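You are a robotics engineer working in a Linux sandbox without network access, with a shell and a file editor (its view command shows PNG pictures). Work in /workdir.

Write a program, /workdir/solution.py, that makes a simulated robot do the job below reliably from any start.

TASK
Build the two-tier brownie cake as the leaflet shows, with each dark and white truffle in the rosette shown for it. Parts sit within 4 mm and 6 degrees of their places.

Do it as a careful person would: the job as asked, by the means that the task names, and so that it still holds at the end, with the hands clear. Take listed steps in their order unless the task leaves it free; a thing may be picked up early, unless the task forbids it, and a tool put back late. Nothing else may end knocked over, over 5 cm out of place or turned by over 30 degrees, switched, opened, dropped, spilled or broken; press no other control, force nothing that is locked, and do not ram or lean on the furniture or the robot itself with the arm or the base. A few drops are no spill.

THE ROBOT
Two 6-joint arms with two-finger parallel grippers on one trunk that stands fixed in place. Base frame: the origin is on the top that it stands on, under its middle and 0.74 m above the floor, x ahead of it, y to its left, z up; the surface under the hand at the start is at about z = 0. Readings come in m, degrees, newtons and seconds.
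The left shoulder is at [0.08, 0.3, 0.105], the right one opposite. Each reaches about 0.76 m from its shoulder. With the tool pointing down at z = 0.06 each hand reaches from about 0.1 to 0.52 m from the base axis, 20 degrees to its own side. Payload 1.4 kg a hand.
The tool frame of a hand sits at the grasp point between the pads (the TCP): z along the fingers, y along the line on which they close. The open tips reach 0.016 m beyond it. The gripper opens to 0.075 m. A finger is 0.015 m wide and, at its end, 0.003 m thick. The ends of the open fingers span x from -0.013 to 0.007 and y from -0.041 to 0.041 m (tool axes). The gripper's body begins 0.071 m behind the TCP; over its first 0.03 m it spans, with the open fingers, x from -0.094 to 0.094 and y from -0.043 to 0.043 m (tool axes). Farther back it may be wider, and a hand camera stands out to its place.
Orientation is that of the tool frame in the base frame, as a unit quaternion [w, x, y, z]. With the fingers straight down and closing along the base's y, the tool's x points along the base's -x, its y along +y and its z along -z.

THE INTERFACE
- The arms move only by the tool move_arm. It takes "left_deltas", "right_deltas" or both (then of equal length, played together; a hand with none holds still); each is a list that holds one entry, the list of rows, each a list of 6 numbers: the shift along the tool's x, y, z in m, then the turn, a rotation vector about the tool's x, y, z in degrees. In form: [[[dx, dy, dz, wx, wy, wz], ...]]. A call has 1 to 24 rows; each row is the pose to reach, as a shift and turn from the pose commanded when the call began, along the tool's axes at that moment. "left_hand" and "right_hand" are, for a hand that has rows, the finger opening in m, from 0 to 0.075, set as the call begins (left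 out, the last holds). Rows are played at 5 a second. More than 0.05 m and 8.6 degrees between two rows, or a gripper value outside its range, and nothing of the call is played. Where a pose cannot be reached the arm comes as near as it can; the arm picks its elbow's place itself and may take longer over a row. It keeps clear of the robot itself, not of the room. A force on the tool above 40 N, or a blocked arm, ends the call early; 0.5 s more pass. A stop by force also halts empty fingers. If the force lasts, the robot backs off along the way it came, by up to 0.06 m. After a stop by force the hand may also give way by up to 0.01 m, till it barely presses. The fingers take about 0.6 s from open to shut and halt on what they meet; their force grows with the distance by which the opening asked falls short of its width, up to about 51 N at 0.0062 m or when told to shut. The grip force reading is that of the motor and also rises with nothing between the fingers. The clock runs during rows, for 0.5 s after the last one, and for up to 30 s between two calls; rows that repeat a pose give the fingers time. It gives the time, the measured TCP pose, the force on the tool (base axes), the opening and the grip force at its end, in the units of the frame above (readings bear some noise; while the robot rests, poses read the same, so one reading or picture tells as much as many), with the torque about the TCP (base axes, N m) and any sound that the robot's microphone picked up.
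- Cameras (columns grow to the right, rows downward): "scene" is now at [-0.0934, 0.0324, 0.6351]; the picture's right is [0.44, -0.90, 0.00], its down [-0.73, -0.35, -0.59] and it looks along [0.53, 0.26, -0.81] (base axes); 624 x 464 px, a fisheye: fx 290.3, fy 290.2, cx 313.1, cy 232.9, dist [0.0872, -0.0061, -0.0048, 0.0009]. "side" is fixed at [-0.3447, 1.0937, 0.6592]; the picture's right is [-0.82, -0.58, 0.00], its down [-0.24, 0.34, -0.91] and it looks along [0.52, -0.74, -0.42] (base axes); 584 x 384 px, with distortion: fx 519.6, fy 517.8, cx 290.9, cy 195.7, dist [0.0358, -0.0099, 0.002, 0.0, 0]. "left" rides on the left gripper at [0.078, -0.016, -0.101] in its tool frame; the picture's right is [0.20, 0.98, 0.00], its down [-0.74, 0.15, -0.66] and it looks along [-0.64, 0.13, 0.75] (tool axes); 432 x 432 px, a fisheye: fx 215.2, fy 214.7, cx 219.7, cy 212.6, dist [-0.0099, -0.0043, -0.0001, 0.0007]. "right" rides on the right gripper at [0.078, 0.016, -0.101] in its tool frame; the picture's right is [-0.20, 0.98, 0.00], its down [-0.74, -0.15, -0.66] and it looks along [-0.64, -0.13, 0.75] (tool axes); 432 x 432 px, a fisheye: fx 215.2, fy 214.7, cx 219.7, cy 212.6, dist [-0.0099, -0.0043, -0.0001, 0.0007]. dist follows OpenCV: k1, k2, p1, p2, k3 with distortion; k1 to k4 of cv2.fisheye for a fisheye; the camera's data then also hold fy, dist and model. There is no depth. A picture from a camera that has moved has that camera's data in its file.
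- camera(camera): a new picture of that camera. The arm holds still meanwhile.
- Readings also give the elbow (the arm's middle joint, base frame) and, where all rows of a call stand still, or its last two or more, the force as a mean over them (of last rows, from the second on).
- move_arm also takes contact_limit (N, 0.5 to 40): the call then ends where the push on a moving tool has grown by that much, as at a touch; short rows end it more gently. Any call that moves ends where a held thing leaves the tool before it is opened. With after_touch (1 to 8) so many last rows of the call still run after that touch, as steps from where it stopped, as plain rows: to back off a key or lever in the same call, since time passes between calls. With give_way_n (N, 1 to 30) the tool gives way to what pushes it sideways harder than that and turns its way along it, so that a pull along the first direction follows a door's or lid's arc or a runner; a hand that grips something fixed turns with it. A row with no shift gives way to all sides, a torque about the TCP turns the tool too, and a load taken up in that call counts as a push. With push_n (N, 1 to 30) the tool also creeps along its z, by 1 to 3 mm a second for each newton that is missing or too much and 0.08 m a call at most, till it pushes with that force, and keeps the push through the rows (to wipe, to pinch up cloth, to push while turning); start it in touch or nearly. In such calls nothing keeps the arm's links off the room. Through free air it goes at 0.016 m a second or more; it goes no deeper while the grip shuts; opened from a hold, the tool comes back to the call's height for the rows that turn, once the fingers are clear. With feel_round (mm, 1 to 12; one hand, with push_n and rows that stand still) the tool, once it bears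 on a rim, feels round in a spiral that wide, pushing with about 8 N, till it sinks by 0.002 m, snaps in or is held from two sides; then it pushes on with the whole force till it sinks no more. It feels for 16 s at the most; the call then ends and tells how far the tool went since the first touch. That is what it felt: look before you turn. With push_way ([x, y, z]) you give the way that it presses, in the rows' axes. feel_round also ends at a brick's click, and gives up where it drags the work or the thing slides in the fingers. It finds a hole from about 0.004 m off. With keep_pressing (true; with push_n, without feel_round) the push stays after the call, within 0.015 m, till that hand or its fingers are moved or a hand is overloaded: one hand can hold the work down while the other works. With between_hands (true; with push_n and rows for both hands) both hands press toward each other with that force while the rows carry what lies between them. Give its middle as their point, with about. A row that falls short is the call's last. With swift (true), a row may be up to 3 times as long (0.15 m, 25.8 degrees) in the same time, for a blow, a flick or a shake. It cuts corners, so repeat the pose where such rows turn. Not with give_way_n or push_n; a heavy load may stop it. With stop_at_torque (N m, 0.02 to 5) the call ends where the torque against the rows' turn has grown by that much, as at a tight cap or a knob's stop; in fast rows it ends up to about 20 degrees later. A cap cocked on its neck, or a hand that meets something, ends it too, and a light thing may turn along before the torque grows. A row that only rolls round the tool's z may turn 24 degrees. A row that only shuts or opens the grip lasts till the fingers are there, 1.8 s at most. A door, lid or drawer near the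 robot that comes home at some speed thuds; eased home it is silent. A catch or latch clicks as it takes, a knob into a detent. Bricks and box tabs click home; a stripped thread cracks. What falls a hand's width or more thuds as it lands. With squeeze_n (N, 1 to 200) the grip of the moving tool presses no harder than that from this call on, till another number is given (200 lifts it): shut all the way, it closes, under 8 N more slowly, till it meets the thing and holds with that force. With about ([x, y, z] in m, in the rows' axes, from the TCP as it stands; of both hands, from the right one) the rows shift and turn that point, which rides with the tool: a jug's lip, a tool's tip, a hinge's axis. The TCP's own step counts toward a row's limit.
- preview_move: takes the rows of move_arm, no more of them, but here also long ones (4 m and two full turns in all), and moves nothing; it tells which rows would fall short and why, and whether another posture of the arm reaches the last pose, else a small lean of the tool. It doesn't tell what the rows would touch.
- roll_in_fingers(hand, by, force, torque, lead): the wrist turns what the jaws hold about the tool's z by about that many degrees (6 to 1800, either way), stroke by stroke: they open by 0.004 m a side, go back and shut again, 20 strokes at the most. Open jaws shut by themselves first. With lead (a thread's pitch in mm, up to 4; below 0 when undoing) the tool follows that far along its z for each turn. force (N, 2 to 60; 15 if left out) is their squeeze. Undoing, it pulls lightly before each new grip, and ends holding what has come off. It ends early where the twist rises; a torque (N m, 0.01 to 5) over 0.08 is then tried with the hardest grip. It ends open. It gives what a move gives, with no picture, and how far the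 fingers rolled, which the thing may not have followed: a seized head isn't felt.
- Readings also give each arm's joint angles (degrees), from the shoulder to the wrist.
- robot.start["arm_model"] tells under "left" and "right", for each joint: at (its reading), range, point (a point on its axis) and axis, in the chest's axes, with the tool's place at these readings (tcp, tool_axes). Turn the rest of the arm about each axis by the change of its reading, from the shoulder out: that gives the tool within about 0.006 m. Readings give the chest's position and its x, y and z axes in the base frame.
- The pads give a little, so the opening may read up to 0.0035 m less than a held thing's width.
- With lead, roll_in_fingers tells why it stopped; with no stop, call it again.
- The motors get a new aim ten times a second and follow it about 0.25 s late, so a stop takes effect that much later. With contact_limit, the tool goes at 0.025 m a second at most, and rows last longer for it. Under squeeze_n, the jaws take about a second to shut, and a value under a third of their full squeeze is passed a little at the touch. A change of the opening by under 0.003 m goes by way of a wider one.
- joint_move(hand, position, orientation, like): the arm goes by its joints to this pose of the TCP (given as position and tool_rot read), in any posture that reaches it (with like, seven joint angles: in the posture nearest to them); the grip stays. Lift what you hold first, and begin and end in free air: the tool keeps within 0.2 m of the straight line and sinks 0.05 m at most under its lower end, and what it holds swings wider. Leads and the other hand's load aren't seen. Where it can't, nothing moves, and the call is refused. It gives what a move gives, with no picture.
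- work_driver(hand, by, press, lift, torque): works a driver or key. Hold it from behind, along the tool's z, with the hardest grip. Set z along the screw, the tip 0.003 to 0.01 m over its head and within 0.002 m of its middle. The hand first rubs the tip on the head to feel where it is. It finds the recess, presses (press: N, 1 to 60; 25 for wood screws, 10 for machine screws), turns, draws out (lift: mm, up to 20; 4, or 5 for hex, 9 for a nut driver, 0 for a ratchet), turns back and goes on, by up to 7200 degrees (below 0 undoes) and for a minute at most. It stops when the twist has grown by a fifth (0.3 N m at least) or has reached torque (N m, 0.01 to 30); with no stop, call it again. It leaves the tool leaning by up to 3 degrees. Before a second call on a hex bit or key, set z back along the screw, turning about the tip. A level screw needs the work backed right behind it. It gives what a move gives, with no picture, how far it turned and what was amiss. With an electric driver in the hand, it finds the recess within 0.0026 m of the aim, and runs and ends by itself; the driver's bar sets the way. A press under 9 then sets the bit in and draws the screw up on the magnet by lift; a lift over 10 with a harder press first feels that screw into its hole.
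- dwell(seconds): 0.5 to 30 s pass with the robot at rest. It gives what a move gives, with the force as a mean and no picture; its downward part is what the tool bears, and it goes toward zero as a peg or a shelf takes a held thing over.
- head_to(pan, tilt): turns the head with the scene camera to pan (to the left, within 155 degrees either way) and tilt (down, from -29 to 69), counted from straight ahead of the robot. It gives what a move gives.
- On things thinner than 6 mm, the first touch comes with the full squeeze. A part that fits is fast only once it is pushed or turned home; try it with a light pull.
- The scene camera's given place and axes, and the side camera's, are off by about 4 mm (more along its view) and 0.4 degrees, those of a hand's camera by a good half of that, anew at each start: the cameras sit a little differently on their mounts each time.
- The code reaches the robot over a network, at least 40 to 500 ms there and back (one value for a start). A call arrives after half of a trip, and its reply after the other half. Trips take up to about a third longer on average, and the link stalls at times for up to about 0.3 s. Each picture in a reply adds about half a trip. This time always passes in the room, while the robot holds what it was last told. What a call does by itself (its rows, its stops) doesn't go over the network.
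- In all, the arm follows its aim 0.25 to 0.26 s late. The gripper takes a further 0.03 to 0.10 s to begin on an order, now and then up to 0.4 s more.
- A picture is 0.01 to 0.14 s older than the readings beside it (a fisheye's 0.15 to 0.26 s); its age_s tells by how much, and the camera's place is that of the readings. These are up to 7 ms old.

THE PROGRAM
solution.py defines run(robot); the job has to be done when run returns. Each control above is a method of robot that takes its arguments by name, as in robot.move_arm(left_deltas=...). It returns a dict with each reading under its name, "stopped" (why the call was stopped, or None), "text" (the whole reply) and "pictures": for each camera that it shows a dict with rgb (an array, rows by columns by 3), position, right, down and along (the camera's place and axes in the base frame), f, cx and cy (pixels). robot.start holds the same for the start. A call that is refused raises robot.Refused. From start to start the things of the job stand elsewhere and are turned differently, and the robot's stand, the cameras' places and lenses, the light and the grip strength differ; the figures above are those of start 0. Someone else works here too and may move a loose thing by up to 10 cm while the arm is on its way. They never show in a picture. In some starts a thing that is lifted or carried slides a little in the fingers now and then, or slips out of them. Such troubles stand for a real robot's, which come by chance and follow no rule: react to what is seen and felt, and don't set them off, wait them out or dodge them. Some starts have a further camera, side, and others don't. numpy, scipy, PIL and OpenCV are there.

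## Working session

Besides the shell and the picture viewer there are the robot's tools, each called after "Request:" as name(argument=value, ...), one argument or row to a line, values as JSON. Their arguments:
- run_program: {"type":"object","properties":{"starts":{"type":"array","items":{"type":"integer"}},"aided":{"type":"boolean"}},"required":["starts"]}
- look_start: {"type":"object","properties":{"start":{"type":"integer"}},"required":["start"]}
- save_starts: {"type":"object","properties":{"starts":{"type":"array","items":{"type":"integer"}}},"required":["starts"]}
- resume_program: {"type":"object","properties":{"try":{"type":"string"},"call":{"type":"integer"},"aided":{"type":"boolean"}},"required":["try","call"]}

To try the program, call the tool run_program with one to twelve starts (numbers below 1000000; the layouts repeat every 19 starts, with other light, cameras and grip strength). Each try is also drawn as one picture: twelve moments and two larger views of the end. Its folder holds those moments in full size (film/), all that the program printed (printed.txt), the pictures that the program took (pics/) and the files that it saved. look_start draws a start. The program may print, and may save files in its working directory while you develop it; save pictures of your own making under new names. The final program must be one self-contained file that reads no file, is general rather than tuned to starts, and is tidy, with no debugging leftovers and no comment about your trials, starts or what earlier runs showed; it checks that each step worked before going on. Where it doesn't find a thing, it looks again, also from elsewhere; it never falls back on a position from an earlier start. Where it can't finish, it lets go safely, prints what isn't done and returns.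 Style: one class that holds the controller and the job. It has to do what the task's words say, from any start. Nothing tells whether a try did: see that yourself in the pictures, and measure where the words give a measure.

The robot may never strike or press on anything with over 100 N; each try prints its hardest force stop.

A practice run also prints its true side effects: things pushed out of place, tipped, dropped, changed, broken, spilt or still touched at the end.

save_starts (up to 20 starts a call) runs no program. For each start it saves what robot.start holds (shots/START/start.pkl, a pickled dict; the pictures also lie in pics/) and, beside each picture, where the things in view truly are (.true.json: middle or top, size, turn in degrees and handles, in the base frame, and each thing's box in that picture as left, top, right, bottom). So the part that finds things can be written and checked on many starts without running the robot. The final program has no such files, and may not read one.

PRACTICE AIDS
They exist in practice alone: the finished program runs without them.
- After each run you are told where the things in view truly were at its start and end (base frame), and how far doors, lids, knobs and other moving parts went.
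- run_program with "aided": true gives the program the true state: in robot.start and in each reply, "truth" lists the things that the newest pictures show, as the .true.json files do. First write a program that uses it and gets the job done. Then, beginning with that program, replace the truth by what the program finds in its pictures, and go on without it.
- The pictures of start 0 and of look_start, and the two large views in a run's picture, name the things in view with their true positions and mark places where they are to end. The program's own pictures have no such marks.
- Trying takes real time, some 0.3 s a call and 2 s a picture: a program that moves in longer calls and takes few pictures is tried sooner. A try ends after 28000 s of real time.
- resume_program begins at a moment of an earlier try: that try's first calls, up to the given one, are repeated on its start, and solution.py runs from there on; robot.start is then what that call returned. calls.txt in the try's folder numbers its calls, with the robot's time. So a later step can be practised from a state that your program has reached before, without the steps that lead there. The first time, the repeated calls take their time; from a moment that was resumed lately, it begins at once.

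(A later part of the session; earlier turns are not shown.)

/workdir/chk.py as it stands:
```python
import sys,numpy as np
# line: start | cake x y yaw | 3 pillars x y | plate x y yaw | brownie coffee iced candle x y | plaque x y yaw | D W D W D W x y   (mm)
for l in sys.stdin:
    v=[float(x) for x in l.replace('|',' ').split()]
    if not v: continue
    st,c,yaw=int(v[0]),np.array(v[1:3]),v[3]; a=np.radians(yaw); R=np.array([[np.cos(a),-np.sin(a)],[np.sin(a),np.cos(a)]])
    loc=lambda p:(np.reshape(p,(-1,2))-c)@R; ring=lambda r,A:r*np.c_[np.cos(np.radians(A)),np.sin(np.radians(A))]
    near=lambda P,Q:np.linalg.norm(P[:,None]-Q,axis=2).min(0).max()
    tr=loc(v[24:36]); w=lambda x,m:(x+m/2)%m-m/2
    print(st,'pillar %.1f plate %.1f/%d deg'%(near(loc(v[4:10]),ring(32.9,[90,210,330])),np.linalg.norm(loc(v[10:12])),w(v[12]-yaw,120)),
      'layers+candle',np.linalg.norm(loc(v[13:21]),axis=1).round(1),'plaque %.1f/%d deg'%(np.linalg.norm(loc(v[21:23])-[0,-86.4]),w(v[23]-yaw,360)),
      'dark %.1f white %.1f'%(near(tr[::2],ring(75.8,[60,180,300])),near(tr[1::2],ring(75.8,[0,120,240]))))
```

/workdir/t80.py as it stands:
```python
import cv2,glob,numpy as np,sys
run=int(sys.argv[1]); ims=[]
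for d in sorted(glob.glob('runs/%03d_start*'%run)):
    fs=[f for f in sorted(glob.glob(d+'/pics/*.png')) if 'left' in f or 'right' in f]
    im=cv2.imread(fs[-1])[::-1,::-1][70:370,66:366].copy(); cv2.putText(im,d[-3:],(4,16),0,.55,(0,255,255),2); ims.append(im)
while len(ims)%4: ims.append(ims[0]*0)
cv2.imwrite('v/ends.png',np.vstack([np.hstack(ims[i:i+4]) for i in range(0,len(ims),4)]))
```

```bash
cd /workdir && cmp solution.py final_c.py && grep -n '#' solution.py | grep -v -- '------' | cut -c1-150; grep -n -i "trial\|start [0-9]\|earlier run\|debug\|todo" solution.py; tail -8 solution.py; python - <<'E'
import ast,re
s=open('solution.py').read(); t=ast.parse(s)
names=[n.name for n in ast.walk(t) if isinstance(n,(ast.FunctionDef,ast.ClassDef))]
names+=[x.id for n in t.body if isinstance(n,ast.Assign) for tg in n.targets for x in ast.walk(tg) if isinstance(x,ast.Name)]
print('used only once:',[n for n in names if len(re.findall(r'\b%s\b'%n,s))<2])
print('classes:',[n.name for n in t.body if isinstance(n,ast.ClassDef)])
E
```

```text
171:FRICTION = np.array([0.35, 0.95, 0.85, 0.6, 0.68, 0.62])        # how far a joint trails its aim
172:PLAY = np.array([0.19, 0.06, 0.02, 0.05, 0.12, 0.11])        # how far a link trails its motor
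173:FLEX = np.array([0, 0.067, 0.106, 0.515, 0.737, 0])             # degrees per N m
174:# What is learnt about an arm: joint offsets, shift and tilt of its base, shift and turn of its camera.
177:BENT = 36           # an arm swings about its aim if its elbow is much straighter than this
178:POLE = np.array([(38, 0, 0), (-130, 0, 343), (-95, 0, 640)]) * MM       # it carries the head
181:# A finger from its tip back: tool z, x of its far side, thickness. Its near side is at x = 7.5.
193:# The balls round the right hand that the robot keeps off its own body; the left hand's are their mirror image.
198:# The arm's balls lie between its joints 1 to 5; point 0 stands for the corner of the elbow's housing.
201:ELBOW, WRIST, PALM = 7, 14, len(LINKS)      # where these begin among the balls
315:# A thing's frame is at the middle of its foot. The cake's -y side has the plaque's slot.
317:# Colours as ranges of brightness, redness and yellowness, all measured against the grey table.
395:PIPING = lathe((14.5, 7.5), (16.5, 8), sides=36)        # the top of the rosette round a truffle
396:# How a truffle may lie about its middle after a fall: upright, upside down, on its side or on its shoulder.
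413:# What stands on the table, large things first, and what stands in the rack and the holder.
418:# Screens are what may hide a thing's own outline: its other parts, and what is stored in it.
422:LOST = np.array([0.05, 0.05, 0.5])     # doubt about x, y and yaw of a thing that may have been moved
431:# The leaflet's steps in their order. White and dark truffles take turns; the plaque's writing faces outward.
484:SWELL = 0.4     # pixels by which blur may make an outline look larger or smaller
689:    places = places[unit(view.T[:3, 3] - places)[:, 2] > 0.25]       # at a flatter slant the wall may pass for a thing
716:APPROACH = 0.025        # a carried thing comes to rest this far above what it goes into
717:LETTING_GO = 0.014      # and the fingers open this much wider than it
718:SEATED = 0.0045         # it is in if it comes to rest no higher than this over its seat
719:END_ON = 0.0013         # seen from its end, the plaque seems this much farther off than it is
720:SHADED_TOP = post(12, 78, 110)      # of a held pillar; in the hand's shadow its edge is not to be trusted
721:AWKWARD = 9.0           # a move that costs more is rather made in two
783:        self.unchecked = None       # a part that may be in its place but has not been seen there
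1504:            # It stands on the rim, which tells how high its foot really is in the hand.
698:    trials = upright(places[:, None], sort.yaws).reshape(-1, 4, 4)
699:    merit = (np.mean([likeness(view, shade, carry(trials, spots)).mean(1) for spots, shade in sort.patches], 0)
700:             - 0.7 * likeness(view, colour, carry(trials, sort.ring)).mean(1))
701:    merit *= likeness(view, GREY, carry(trials, sort.ring)).mean(1) > 0.35
706:        moves = level_moves(view, trials[k], *((0.018, TWISTS) if sort in FIXTURES else (step,)))
707:        fits.append(match(view, sort, trials[k], doubt, bodies, moves))
709:        merit[np.linalg.norm(trials[:, :3, 3] - trials[k, :3, 3], axis=1) < 0.8 * size] = 0
            except Trouble as trouble:
                print("While clearing away:", trouble)
        if self.undone():
            print("Not done:", ", ".join(site.kind.name for site in self.undone()))


def run(robot):
    CakeBuilder(robot).build()
used only once: ['__init__']
classes: ['Trouble', 'CakeBuilder']
```

Request:
run_program(
  starts=[160,161,162,163,164,165,166],
)

```text
start 160: the program ran to its end; ended at 1204 s after 490 calls; force stops 0; side effects: none; picture: runs/037_start160/film.png
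truly, at the start (base frame, m): glazed brownie cake middle [0.298, 0.171, 0.031], turned -75.0 degrees; cake pillar middle [0.46, 0.46, 0.052], turned -90.0 degrees; cake pillar middle [0.46, 0.415, 0.052], turned -90.0 degrees; cake pillar middle [0.46, 0.37, 0.052], turned -90.0 degrees; tier plate middle [0.281, 0.478, 0.031], turned -96.0 degrees; brownie layer middle [0.54, 0.423, 0.01], turned 22.0 degrees; coffee sponge layer middle [0.557, -0.12, 0.01], turned 24.0 degrees; iced top layer middle [0.344, -0.099, 0.013], turned -110.0 degrees; pink candle middle [0.385, -0.195, 0.039], turned -90.0 degrees; chocolate plaque middle [0.385, -0.244, 0.022], turned -90.0 degrees; dark truffle middle [0.52, 0.062, 0.011], turned -139.0 degrees; white truffle middle [0.099, -0.174, 0.011], turned 29.0 degrees; dark truffle middle [0.48, -0.174, 0.011], turned -144.0 degrees; white truffle middle [0.438, -0.013, 0.011], turned 98.0 degrees; dark truffle middle [0.252, -0.015, 0.011], turned 85.0 degrees; white truffle middle [0.22, -0.097, 0.011], turned 84.0 degrees
truly, at the end (base frame, m): glazed brownie cake middle [0.298, 0.171, 0.031], turned -75.0 degrees; cake pillar middle [0.33, 0.179, 0.064], turned -180.0 degrees; cake pillar middle [0.275, 0.194, 0.064], turned 180.0 degrees; cake pillar middle [0.29, 0.139, 0.064], turned -135.0 degrees; tier plate middle [0.299, 0.17, 0.133], turned 164.0 degrees; brownie layer middle [0.299, 0.171, 0.126], turned -26.0 degrees; coffee sponge layer middle [0.299, 0.17, 0.146], turned 67.0 degrees; iced top layer middle [0.3, 0.17, 0.169], turned -83.0 degrees; pink candle middle [0.3, 0.171, 0.199], turned -59.0 degrees; chocolate plaque middle [0.215, 0.147, 0.07], turned -75.0 degrees; dark truffle middle [0.279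, 0.244, 0.063], turned -122.0 degrees; white truffle middle [0.224, 0.19, 0.063], turned 66.0 degrees; dark truffle middle [0.245, 0.116, 0.063], turned -129.0 degrees; white truffle middle [0.351, 0.224, 0.063], turned 157.0 degrees; dark truffle middle [0.371, 0.152, 0.063], turned 116.0 degrees; white truffle middle [0.318, 0.098, 0.063], turned 113.0 degrees

start 161: the program ran to its end; ended at 1009 s after 517 calls; force stops 0; side effects: none; picture: runs/037_start161/film.png
truly, at the start (base frame, m): glazed brownie cake middle [0.33, -0.05, 0.031], turned -90.0 degrees; cake pillar middle [0.46, 0.26, 0.052], turned -95.0 degrees; cake pillar middle [0.46, 0.215, 0.052], turned -90.0 degrees; cake pillar middle [0.46, 0.17, 0.052], turned -90.0 degrees; tier plate middle [0.12, 0.102, 0.031], turned 114.0 degrees; brownie layer middle [0.261, 0.149, 0.01], turned -79.0 degrees; coffee sponge layer middle [0.498, -0.43, 0.01], turned -26.0 degrees; iced top layer middle [0.26, -0.449, 0.013], turned -30.0 degrees; pink candle middle [0.385, -0.395, 0.039], turned -90.0 degrees; chocolate plaque middle [0.385, -0.444, 0.022], turned -90.0 degrees; dark truffle middle [0.333, -0.326, 0.011], turned -113.0 degrees; white truffle middle [0.331, -0.257, 0.011], turned 32.0 degrees; dark truffle middle [0.522, -0.197, 0.011], turned -78.0 degrees; white truffle middle [0.467, -0.299, 0.011], turned -73.0 degrees; dark truffle middle [0.488, -0.128, 0.011], turned -72.0 degrees; white truffle middle [0.121, -0.026, 0.011], turned -58.0 degrees
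truly, at the end (base frame, m): glazed brownie cake middle [0.33, -0.05, 0.031], turned -90.0 degrees; cake pillar middle [0.313, -0.078, 0.064], turned -163.0 degrees; cake pillar middle [0.313, -0.021, 0.064], turned -74.0 degrees; cake pillar middle [0.363, -0.05, 0.064], turned -75.0 degrees; tier plate middle [0.33, -0.049, 0.133], turned 150.0 degrees; brownie layer middle [0.329, -0.048, 0.126], turned -120.0 degrees; coffee sponge layer middle [0.329, -0.049, 0.146], turned 63.0 degrees; iced top layer middle [0.329, -0.05, 0.169], turned 45.0 degrees; pink candle middle [0.329, -0.05, 0.199], turned -31.0 degrees; chocolate plaque middle [0.243, -0.05, 0.07], turned -90.0 degrees; dark truffle middle [0.395, -0.088, 0.063], turned -98.0 degrees; white truffle middle [0.329, -0.126, 0.063], turned 35.0 degrees; dark truffle middle [0.263, -0.088, 0.063], turned -80.0 degrees; white truffle middle [0.397, -0.012, 0.063], turned -27.0 degrees; dark truffle middle [0.33, 0.026, 0.063], turned -33.0 degrees; white truffle middle [0.265, -0.012, 0.063], turned 3.0 degrees
Looking again, as the brownie layer is not where it was.
The coffee sponge layer has slid in the fingers; allowing for that.

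start 162: the program ran to its end; ended at 1147 s after 500 calls; force stops 0; side effects: none; picture: runs/037_start162/film.png
truly, at the start (base frame, m): glazed brownie cake middle [0.323, 0.147, 0.031], turned -86.0 degrees; cake pillar middle [0.46, 0.46, 0.052], turned -90.0 degrees; cake pillar middle [0.46, 0.415, 0.052], turned -90.0 degrees; cake pillar middle [0.46, 0.37, 0.052], turned -90.0 degrees; tier plate middle [0.193, 0.367, 0.031], turned -25.0 degrees; brownie layer middle [0.348, 0.374, 0.01], turned 82.0 degrees; coffee sponge layer middle [0.478, -0.086, 0.01], turned 97.0 degrees; iced top layer middle [0.18, -0.132, 0.013], turned 153.0 degrees; pink candle middle [0.385, -0.195, 0.039], turned -90.0 degrees; chocolate plaque middle [0.385, -0.244, 0.022], turned -90.0 degrees; dark truffle middle [0.514, -0.151, 0.011], turned -4.0 degrees; white truffle middle [0.454, -0.307, 0.011], turned -13.0 degrees; dark truffle middle [0.3, -0.15, 0.011], turned 124.0 degrees; white truffle middle [0.23, -0.245, 0.011], turned -74.0 degrees; dark truffle middle [0.33, -0.082, 0.011], turned 105.0 degrees; white truffle middle [0.323, -0.272, 0.011], turned -153.0 degrees
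truly, at the end (base frame, m): glazed brownie cake middle [0.323, 0.147, 0.031], turned -86.0 degrees; cake pillar middle [0.356, 0.15, 0.064], turned -178.0 degrees; cake pillar middle [0.305, 0.175, 0.064], turned -177.0 degrees; cake pillar middle [0.309, 0.118, 0.064], turned -147.0 degrees; tier plate middle [0.324, 0.147, 0.133], turned -85.0 degrees; brownie layer middle [0.324, 0.148, 0.126], turned 43.0 degrees; coffee sponge layer middle [0.324, 0.147, 0.146], turned 117.0 degrees; iced top layer middle [0.325, 0.148, 0.169], turned -160.0 degrees; pink candle middle [0.325, 0.148, 0.199], turned -57.0 degrees; chocolate plaque middle [0.236, 0.139, 0.07], turned -86.0 degrees; dark truffle middle [0.26, 0.104, 0.063], turned 14.0 degrees; white truffle middle [0.386, 0.191, 0.063], turned 35.0 degrees; dark truffle middle [0.317, 0.223, 0.063], turned 160.0 degrees; white truffle middle [0.255, 0.181, 0.063], turned 35.0 degrees; dark truffle middle [0.391, 0.114, 0.063], turned 137.0 degrees; white truffle middle [0.329, 0.071, 0.063], turned -64.0 degrees
The white truffle did not go down; lifting it to try again.
The white truffle did not go down; lifting it to try again.
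The white truffle did not go down; lifting it to try again.
The plaque has slid in the fingers; allowing for that.
The iced top layer has slid in the fingers; allowing for that.

start 163: the program ran to its end; ended at 1096 s after 494 calls; force stops 0; side effects: none; picture: runs/037_start163/film.png
truly, at the start (base frame, m): glazed brownie cake middle [0.334, 0.135, 0.031], turned -91.0 degrees; cake pillar middle [0.46, 0.46, 0.052], turned -90.0 degrees; cake pillar middle [0.46, 0.415, 0.052], turned -90.0 degrees; cake pillar middle [0.46, 0.37, 0.052], turned -90.0 degrees; tier plate middle [0.328, 0.347, 0.031], turned 39.0 degrees; brownie layer middle [0.181, 0.368, 0.01], turned 112.0 degrees; coffee sponge layer middle [0.299, -0.111, 0.01], turned -105.0 degrees; iced top layer middle [0.509, 0.084, 0.013], turned 103.0 degrees; pink candle middle [0.385, -0.195, 0.039], turned -90.0 degrees; chocolate plaque middle [0.385, -0.244, 0.022], turned -90.0 degrees; dark truffle middle [0.45, -0.022, 0.011], turned -156.0 degrees; white truffle middle [0.428, -0.357, 0.011], turned -11.0 degrees; dark truffle middle [0.59, -0.06, 0.011], turned 141.0 degrees; white truffle middle [0.246, -0.33, 0.011], turned 98.0 degrees; dark truffle middle [0.435, -0.122, 0.011], turned -21.0 degrees; white truffle middle [0.251, -0.229, 0.011], turned -19.0 degrees
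truly, at the end (base frame, m): glazed brownie cake middle [0.334, 0.135, 0.031], turned -91.0 degrees; cake pillar middle [0.367, 0.135, 0.064], turned 179.0 degrees; cake pillar middle [0.318, 0.164, 0.064], turned 163.0 degrees; cake pillar middle [0.317, 0.107, 0.064], turned -136.0 degrees; tier plate middle [0.334, 0.136, 0.133], turned 28.0 degrees; brownie layer middle [0.333, 0.136, 0.126], turned 8.0 degrees; coffee sponge layer middle [0.334, 0.136, 0.146], turned -79.0 degrees; iced top layer middle [0.333, 0.136, 0.169], turned 116.0 degrees; pink candle middle [0.334, 0.136, 0.199], turned -61.0 degrees; chocolate plaque middle [0.247, 0.137, 0.07], turned -91.0 degrees; dark truffle middle [0.399, 0.096, 0.063], turned -129.0 degrees; white truffle middle [0.401, 0.171, 0.063], turned 24.0 degrees; dark truffle middle [0.268, 0.1, 0.063], turned 168.0 degrees; white truffle middle [0.269, 0.176, 0.063], turned 132.0 degrees; dark truffle middle [0.337, 0.211, 0.063], turned -8.0 degrees; white truffle middle [0.333, 0.059, 0.063], turned 54.0 degrees
Looking again, as the white truffle is not where it was.

start 164: the program ran to its end; ended at 1053 s after 499 calls; force stops 0; side effects: none; picture: runs/037_start164/film.png
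truly, at the start (base frame, m): glazed brownie cake middle [0.288, 0.103, 0.031], turned -91.0 degrees; cake pillar middle [0.41, 0.41, 0.052], turned -90.0 degrees; cake pillar middle [0.41, 0.365, 0.052], turned -90.0 degrees; cake pillar middle [0.41, 0.32, 0.052], turned -90.0 degrees; tier plate middle [0.533, 0.393, 0.031], turned 82.0 degrees; brownie layer middle [0.221, 0.334, 0.01], turned -99.0 degrees; coffee sponge layer middle [0.223, -0.079, 0.01], turned -166.0 degrees; iced top layer middle [0.34, -0.122, 0.013], turned 73.0 degrees; pink candle middle [0.335, -0.245, 0.039], turned -90.0 degrees; chocolate plaque middle [0.335, -0.294, 0.022], turned -90.0 degrees; dark truffle middle [0.255, -0.161, 0.011], turned 85.0 degrees; white truffle middle [0.249, -0.256, 0.011], turned -166.0 degrees; dark truffle middle [0.255, -0.317, 0.011], turned -56.0 degrees; white truffle middle [0.411, -0.255, 0.011], turned 38.0 degrees; dark truffle middle [0.46, -0.208, 0.011], turned -154.0 degrees; white truffle middle [0.349, -0.052, 0.011], turned -166.0 degrees
truly, at the end (base frame, m): glazed brownie cake middle [0.288, 0.103, 0.031], turned -91.0 degrees; cake pillar middle [0.321, 0.103, 0.064], turned 179.0 degrees; cake pillar middle [0.272, 0.132, 0.064], turned 180.0 degrees; cake pillar middle [0.271, 0.075, 0.064], turned -136.0 degrees; tier plate middle [0.288, 0.104, 0.133], turned 29.0 degrees; brownie layer middle [0.288, 0.104, 0.126], turned 169.0 degrees; coffee sponge layer middle [0.288, 0.104, 0.146], turned -153.0 degrees; iced top layer middle [0.288, 0.104, 0.169], turned 70.0 degrees; pink candle middle [0.289, 0.105, 0.199], turned -47.0 degrees; chocolate plaque middle [0.201, 0.105, 0.07], turned -91.0 degrees; dark truffle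 middle [0.354, 0.064, 0.063], turned 110.0 degrees; white truffle middle [0.223, 0.143, 0.063], turned -92.0 degrees; dark truffle middle [0.221, 0.065, 0.063], turned -1.0 degrees; white truffle middle [0.355, 0.141, 0.063], turned 142.0 degrees; dark truffle middle [0.289, 0.18, 0.063], turned -96.0 degrees; white truffle middle [0.286, 0.028, 0.063], turned -136.0 degrees
Looking again, as the white truffle is not where it was.
The white truffle has slid in the fingers; allowing for that.

start 165: the program ran to its end; ended at 1179 s after 500 calls; force stops 0; side effects: none; picture: runs/037_start165/film.png
truly, at the start (base frame, m): glazed brownie cake middle [0.33, 0.15, 0.031], turned -90.0 degrees; cake pillar middle [0.46, 0.46, 0.052], turned -90.0 degrees; cake pillar middle [0.46, 0.415, 0.052], turned -90.0 degrees; cake pillar middle [0.46, 0.37, 0.052], turned -90.0 degrees; tier plate middle [0.344, 0.39, 0.031], turned 121.0 degrees; brownie layer middle [0.441, 0.577, 0.01], turned -176.0 degrees; coffee sponge layer middle [0.115, -0.008, 0.01], turned -55.0 degrees; iced top layer middle [0.375, -0.355, 0.013], turned -103.0 degrees; pink candle middle [0.385, -0.195, 0.039], turned -90.0 degrees; chocolate plaque middle [0.385, -0.244, 0.022], turned -90.0 degrees; dark truffle middle [0.479, 0.078, 0.011], turned 88.0 degrees; white truffle middle [0.136, 0.157, 0.011], turned 94.0 degrees; dark truffle middle [0.239, -0.253, 0.011], turned -81.0 degrees; white truffle middle [0.418, -0.046, 0.011], turned 162.0 degrees; dark truffle middle [0.465, -0.165, 0.011], turned 97.0 degrees; white truffle middle [0.271, -0.093, 0.011], turned 121.0 degrees
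truly, at the end (base frame, m): glazed brownie cake middle [0.33, 0.15, 0.031], turned -90.0 degrees; cake pillar middle [0.363, 0.15, 0.064], turned 180.0 degrees; cake pillar middle [0.314, 0.178, 0.064], turned 179.0 degrees; cake pillar middle [0.314, 0.121, 0.064], turned -134.0 degrees; tier plate middle [0.33, 0.15, 0.133], turned 30.0 degrees; brownie layer middle [0.33, 0.151, 0.126], turned 127.0 degrees; coffee sponge layer middle [0.33, 0.151, 0.146], turned 78.0 degrees; iced top layer middle [0.33, 0.15, 0.169], turned -28.0 degrees; pink candle middle [0.33, 0.151, 0.199], turned -60.0 degrees; chocolate plaque middle [0.243, 0.149, 0.07], turned -90.0 degrees; dark truffle middle [0.395, 0.112, 0.063], turned 57.0 degrees; white truffle middle [0.33, 0.075, 0.063], turned 94.0 degrees; dark truffle middle [0.264, 0.113, 0.063], turned -37.0 degrees; white truffle middle [0.265, 0.188, 0.063], turned 168.0 degrees; dark truffle middle [0.331, 0.226, 0.063], turned 127.0 degrees; white truffle middle [0.395, 0.188, 0.063], turned 178.0 degrees
Looking again, as the white truffle is not where it was.

start 166: the program ran to its end; ended at 1079 s after 539 calls; force stops 0; side effects: none; picture: runs/037_start166/film.png
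truly, at the start (base frame, m): glazed brownie cake middle [0.261, 0.144, 0.031], turned -77.0 degrees; cake pillar middle [0.46, 0.46, 0.052], turned -90.0 degrees; cake pillar middle [0.46, 0.415, 0.052], turned -90.0 degrees; cake pillar middle [0.46, 0.37, 0.052], turned -90.0 degrees; tier plate middle [0.268, 0.411, 0.031], turned 99.0 degrees; brownie layer middle [0.55, 0.398, 0.01], turned 89.0 degrees; coffee sponge layer middle [0.267, -0.082, 0.01], turned 78.0 degrees; iced top layer middle [0.489, -0.019, 0.013], turned -158.0 degrees; pink candle middle [0.385, -0.195, 0.039], turned -90.0 degrees; chocolate plaque middle [0.385, -0.244, 0.022], turned -90.0 degrees; dark truffle middle [0.335, -0.185, 0.011], turned -93.0 degrees; white truffle middle [0.273, -0.179, 0.011], turned 32.0 degrees; dark truffle middle [0.286, -0.301, 0.011], turned -77.0 degrees; white truffle middle [0.541, -0.204, 0.011], turned -66.0 degrees; dark truffle middle [0.464, -0.148, 0.011], turned -145.0 degrees; white truffle middle [0.448, 0.142, 0.011], turned 7.0 degrees
truly, at the end (base frame, m): glazed brownie cake middle [0.261, 0.144, 0.031], turned -77.0 degrees; cake pillar middle [0.293, 0.151, 0.064], turned 178.0 degrees; cake pillar middle [0.239, 0.168, 0.064], turned 176.0 degrees; cake pillar middle [0.251, 0.113, 0.064], turned -151.0 degrees; tier plate middle [0.26, 0.144, 0.133], turned 42.0 degrees; brownie layer middle [0.259, 0.145, 0.126], turned 42.0 degrees; coffee sponge layer middle [0.261, 0.145, 0.146], turned 102.0 degrees; iced top layer middle [0.26, 0.145, 0.169], turned -147.0 degrees; pink candle middle [0.26, 0.145, 0.199], turned -61.0 degrees; chocolate plaque middle [0.177, 0.123, 0.07], turned -78.0 degrees; dark truffle middle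 [0.245, 0.218, 0.063], turned -66.0 degrees; white truffle middle [0.317, 0.195, 0.063], turned 60.0 degrees; dark truffle middle [0.333, 0.121, 0.063], turned -3.0 degrees; white truffle middle [0.188, 0.167, 0.063], turned -12.0 degrees; dark truffle middle [0.204, 0.092, 0.063], turned -132.0 degrees; white truffle middle [0.277, 0.071, 0.063], turned -10.0 degrees
The dark truffle did not go down; lifting it to try again.
The white truffle has slid in the fingers; allowing for that.
The candle did not go down; lifting it to try again.
```

```bash
cd /workdir && cmp solution.py final_c.py && cmp solution.py runs/037_start166/solution.py && echo same && python chk.py <<'E'
160 298 171 -75 | 330 179 275 194 290 139 | 299 170 164 | 299 171 299 170 300 170 300 171 | 215 147 -75 | 279 244 224 190 245 116 351 224 371 152 318 98
161 330 -50 -90 | 313 -78 313 -21 363 -50 | 330 -49 150 | 329 -48 329 -49 329 -50 329 -50 | 243 -50 -90 | 395 -88 329 -126 263 -88 397 -12 330 26 265 -12
162 323 147 -86 | 356 150 305 175 309 118 | 324 147 -85 | 324 148 324 147 325 148 325 148 | 236 139 -86 | 260 104 386 191 317 223 255 181 391 114 329 71
163 334 135 -91 | 367 135 318 164 317 107 | 334 136 28 | 333 136 334 136 333 136 334 136 | 247 137 -91 | 399 96 401 171 268 100 269 176 337 211 333 59
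164 288 103 -91 | 321 103 272 132 271 75 | 288 104 29 | 288 104 288 104 288 104 289 105 | 201 105 -91 | 354 64 223 143 221 65 355 141 289 180 286 28
165 330 150 -90 | 363 150 314 178 314 121 | 330 150 30 | 330 151 330 151 330 150 330 151 | 243 149 -90 | 395 112 330 75 264 113 265 188 331 226 395 188
166 261 144 -77 | 293 151 239 168 251 113 | 260 144 42 | 259 145 261 145 260 145 260 145 | 177 123 -78 | 245 218 317 195 333 121 188 167 204 92 277 71
E
python t80.py 37; echo; for p in "slid in the fingers" "left the tool" "did not go down" "not where it was" "robot's body" "Not done" "not seen"; do echo "$p: $(cat runs/03[67]_start*/printed.txt | grep -c "$p") times in $(grep -l "$p" runs/03[67]_start*/printed.txt | wc -l) tries"; done
```

```text
same
160 pillar 0.6 plate 1.4/-1 deg layers+candle [1.  1.4 2.2 2. ] plaque 1.7/0 deg dark 1.5 white 1.0
161 pillar 0.7 plate 1.0/0 deg layers+candle [2.2 1.4 1.  1. ] plaque 0.6/0 deg dark 1.4 white 1.4
162 pillar 0.8 plate 1.0/1 deg layers+candle [1.4 1.  2.2 2.2] plaque 2.1/0 deg dark 0.8 white 1.6
163 pillar 0.6 plate 1.0/-1 deg layers+candle [1.4 1.  1.4 1. ] plaque 0.8/0 deg dark 1.8 white 2.0
164 pillar 0.6 plate 1.0/0 deg layers+candle [1.  1.  1.  2.2] plaque 0.8/0 deg dark 1.4 white 1.4
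165 pillar 0.7 plate 0.0/0 deg layers+candle [1. 1. 0. 1.] plaque 1.2/0 deg dark 1.0 white 0.8
166 pillar 0.6 plate 1.0/-1 deg layers+candle [2.2 1.  1.4 1.4] plaque 1.6/-1 deg dark 1.6 white 1.4

slid in the fingers: 7 times in 5 tries
left the tool: 3 times in 2 tries
did not go down: 6 times in 3 tries
not where it was: 7 times in 7 tries
robot's body: 1 times in 1 tries
Not done: 0 times in 0 tries
not seen: 0 times in 0 tries
```

View /workdir/v/ends.png

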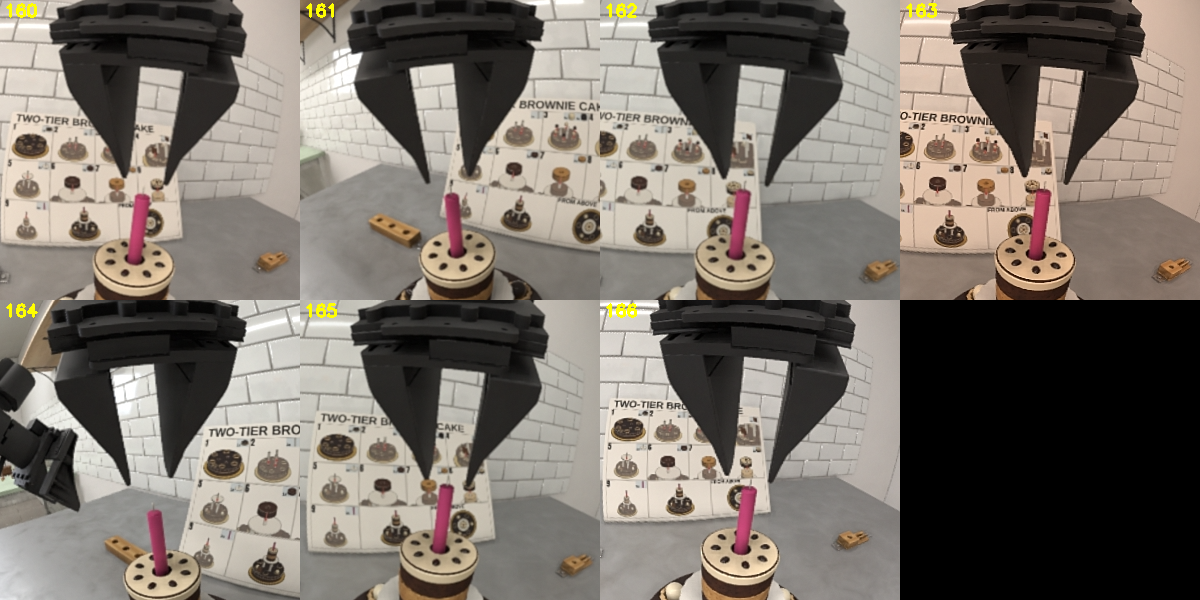

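View /workdir/runs/037_start162/film.png

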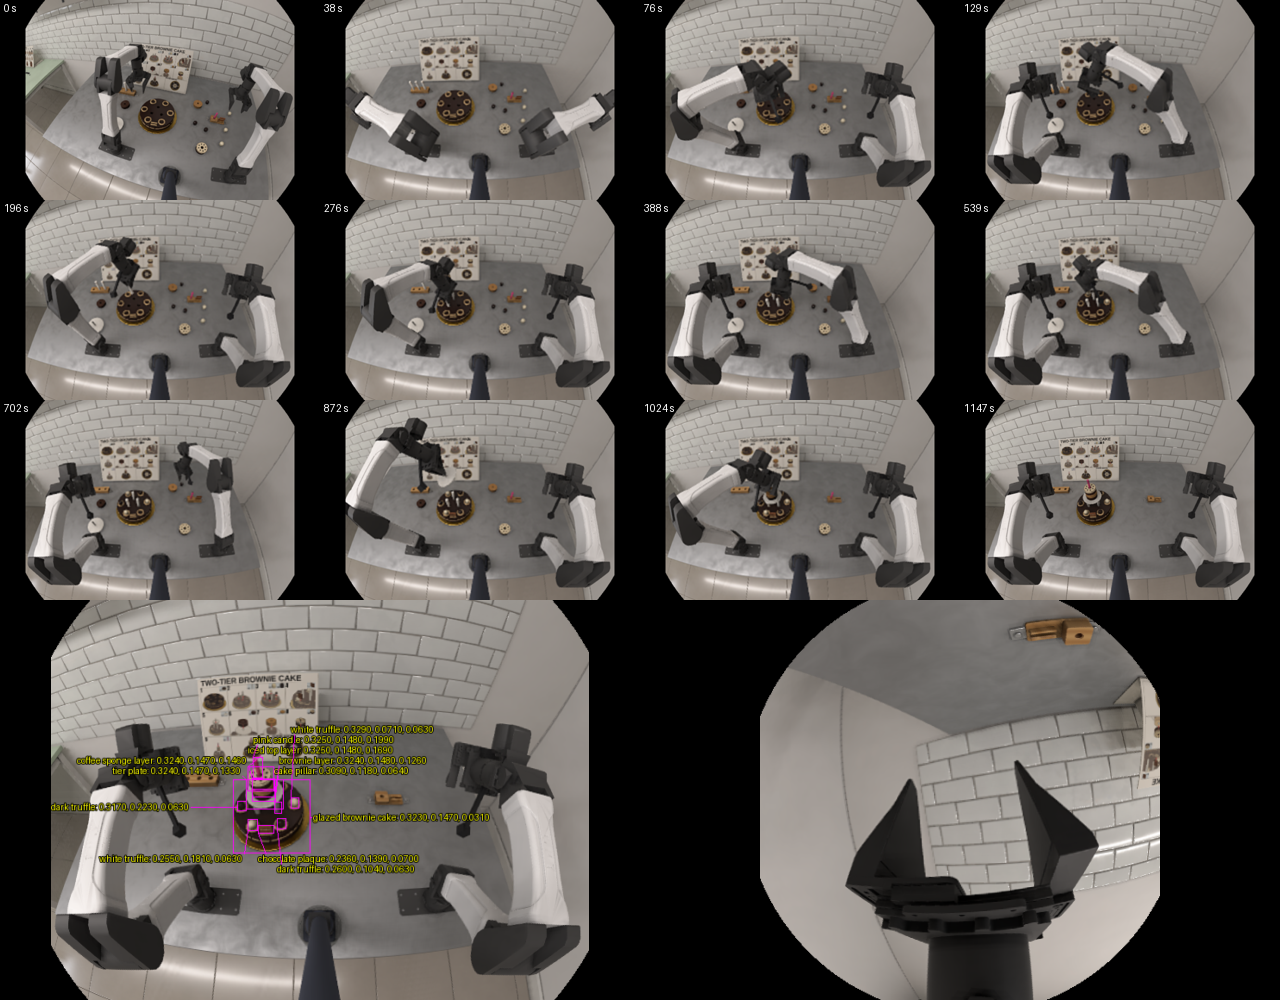

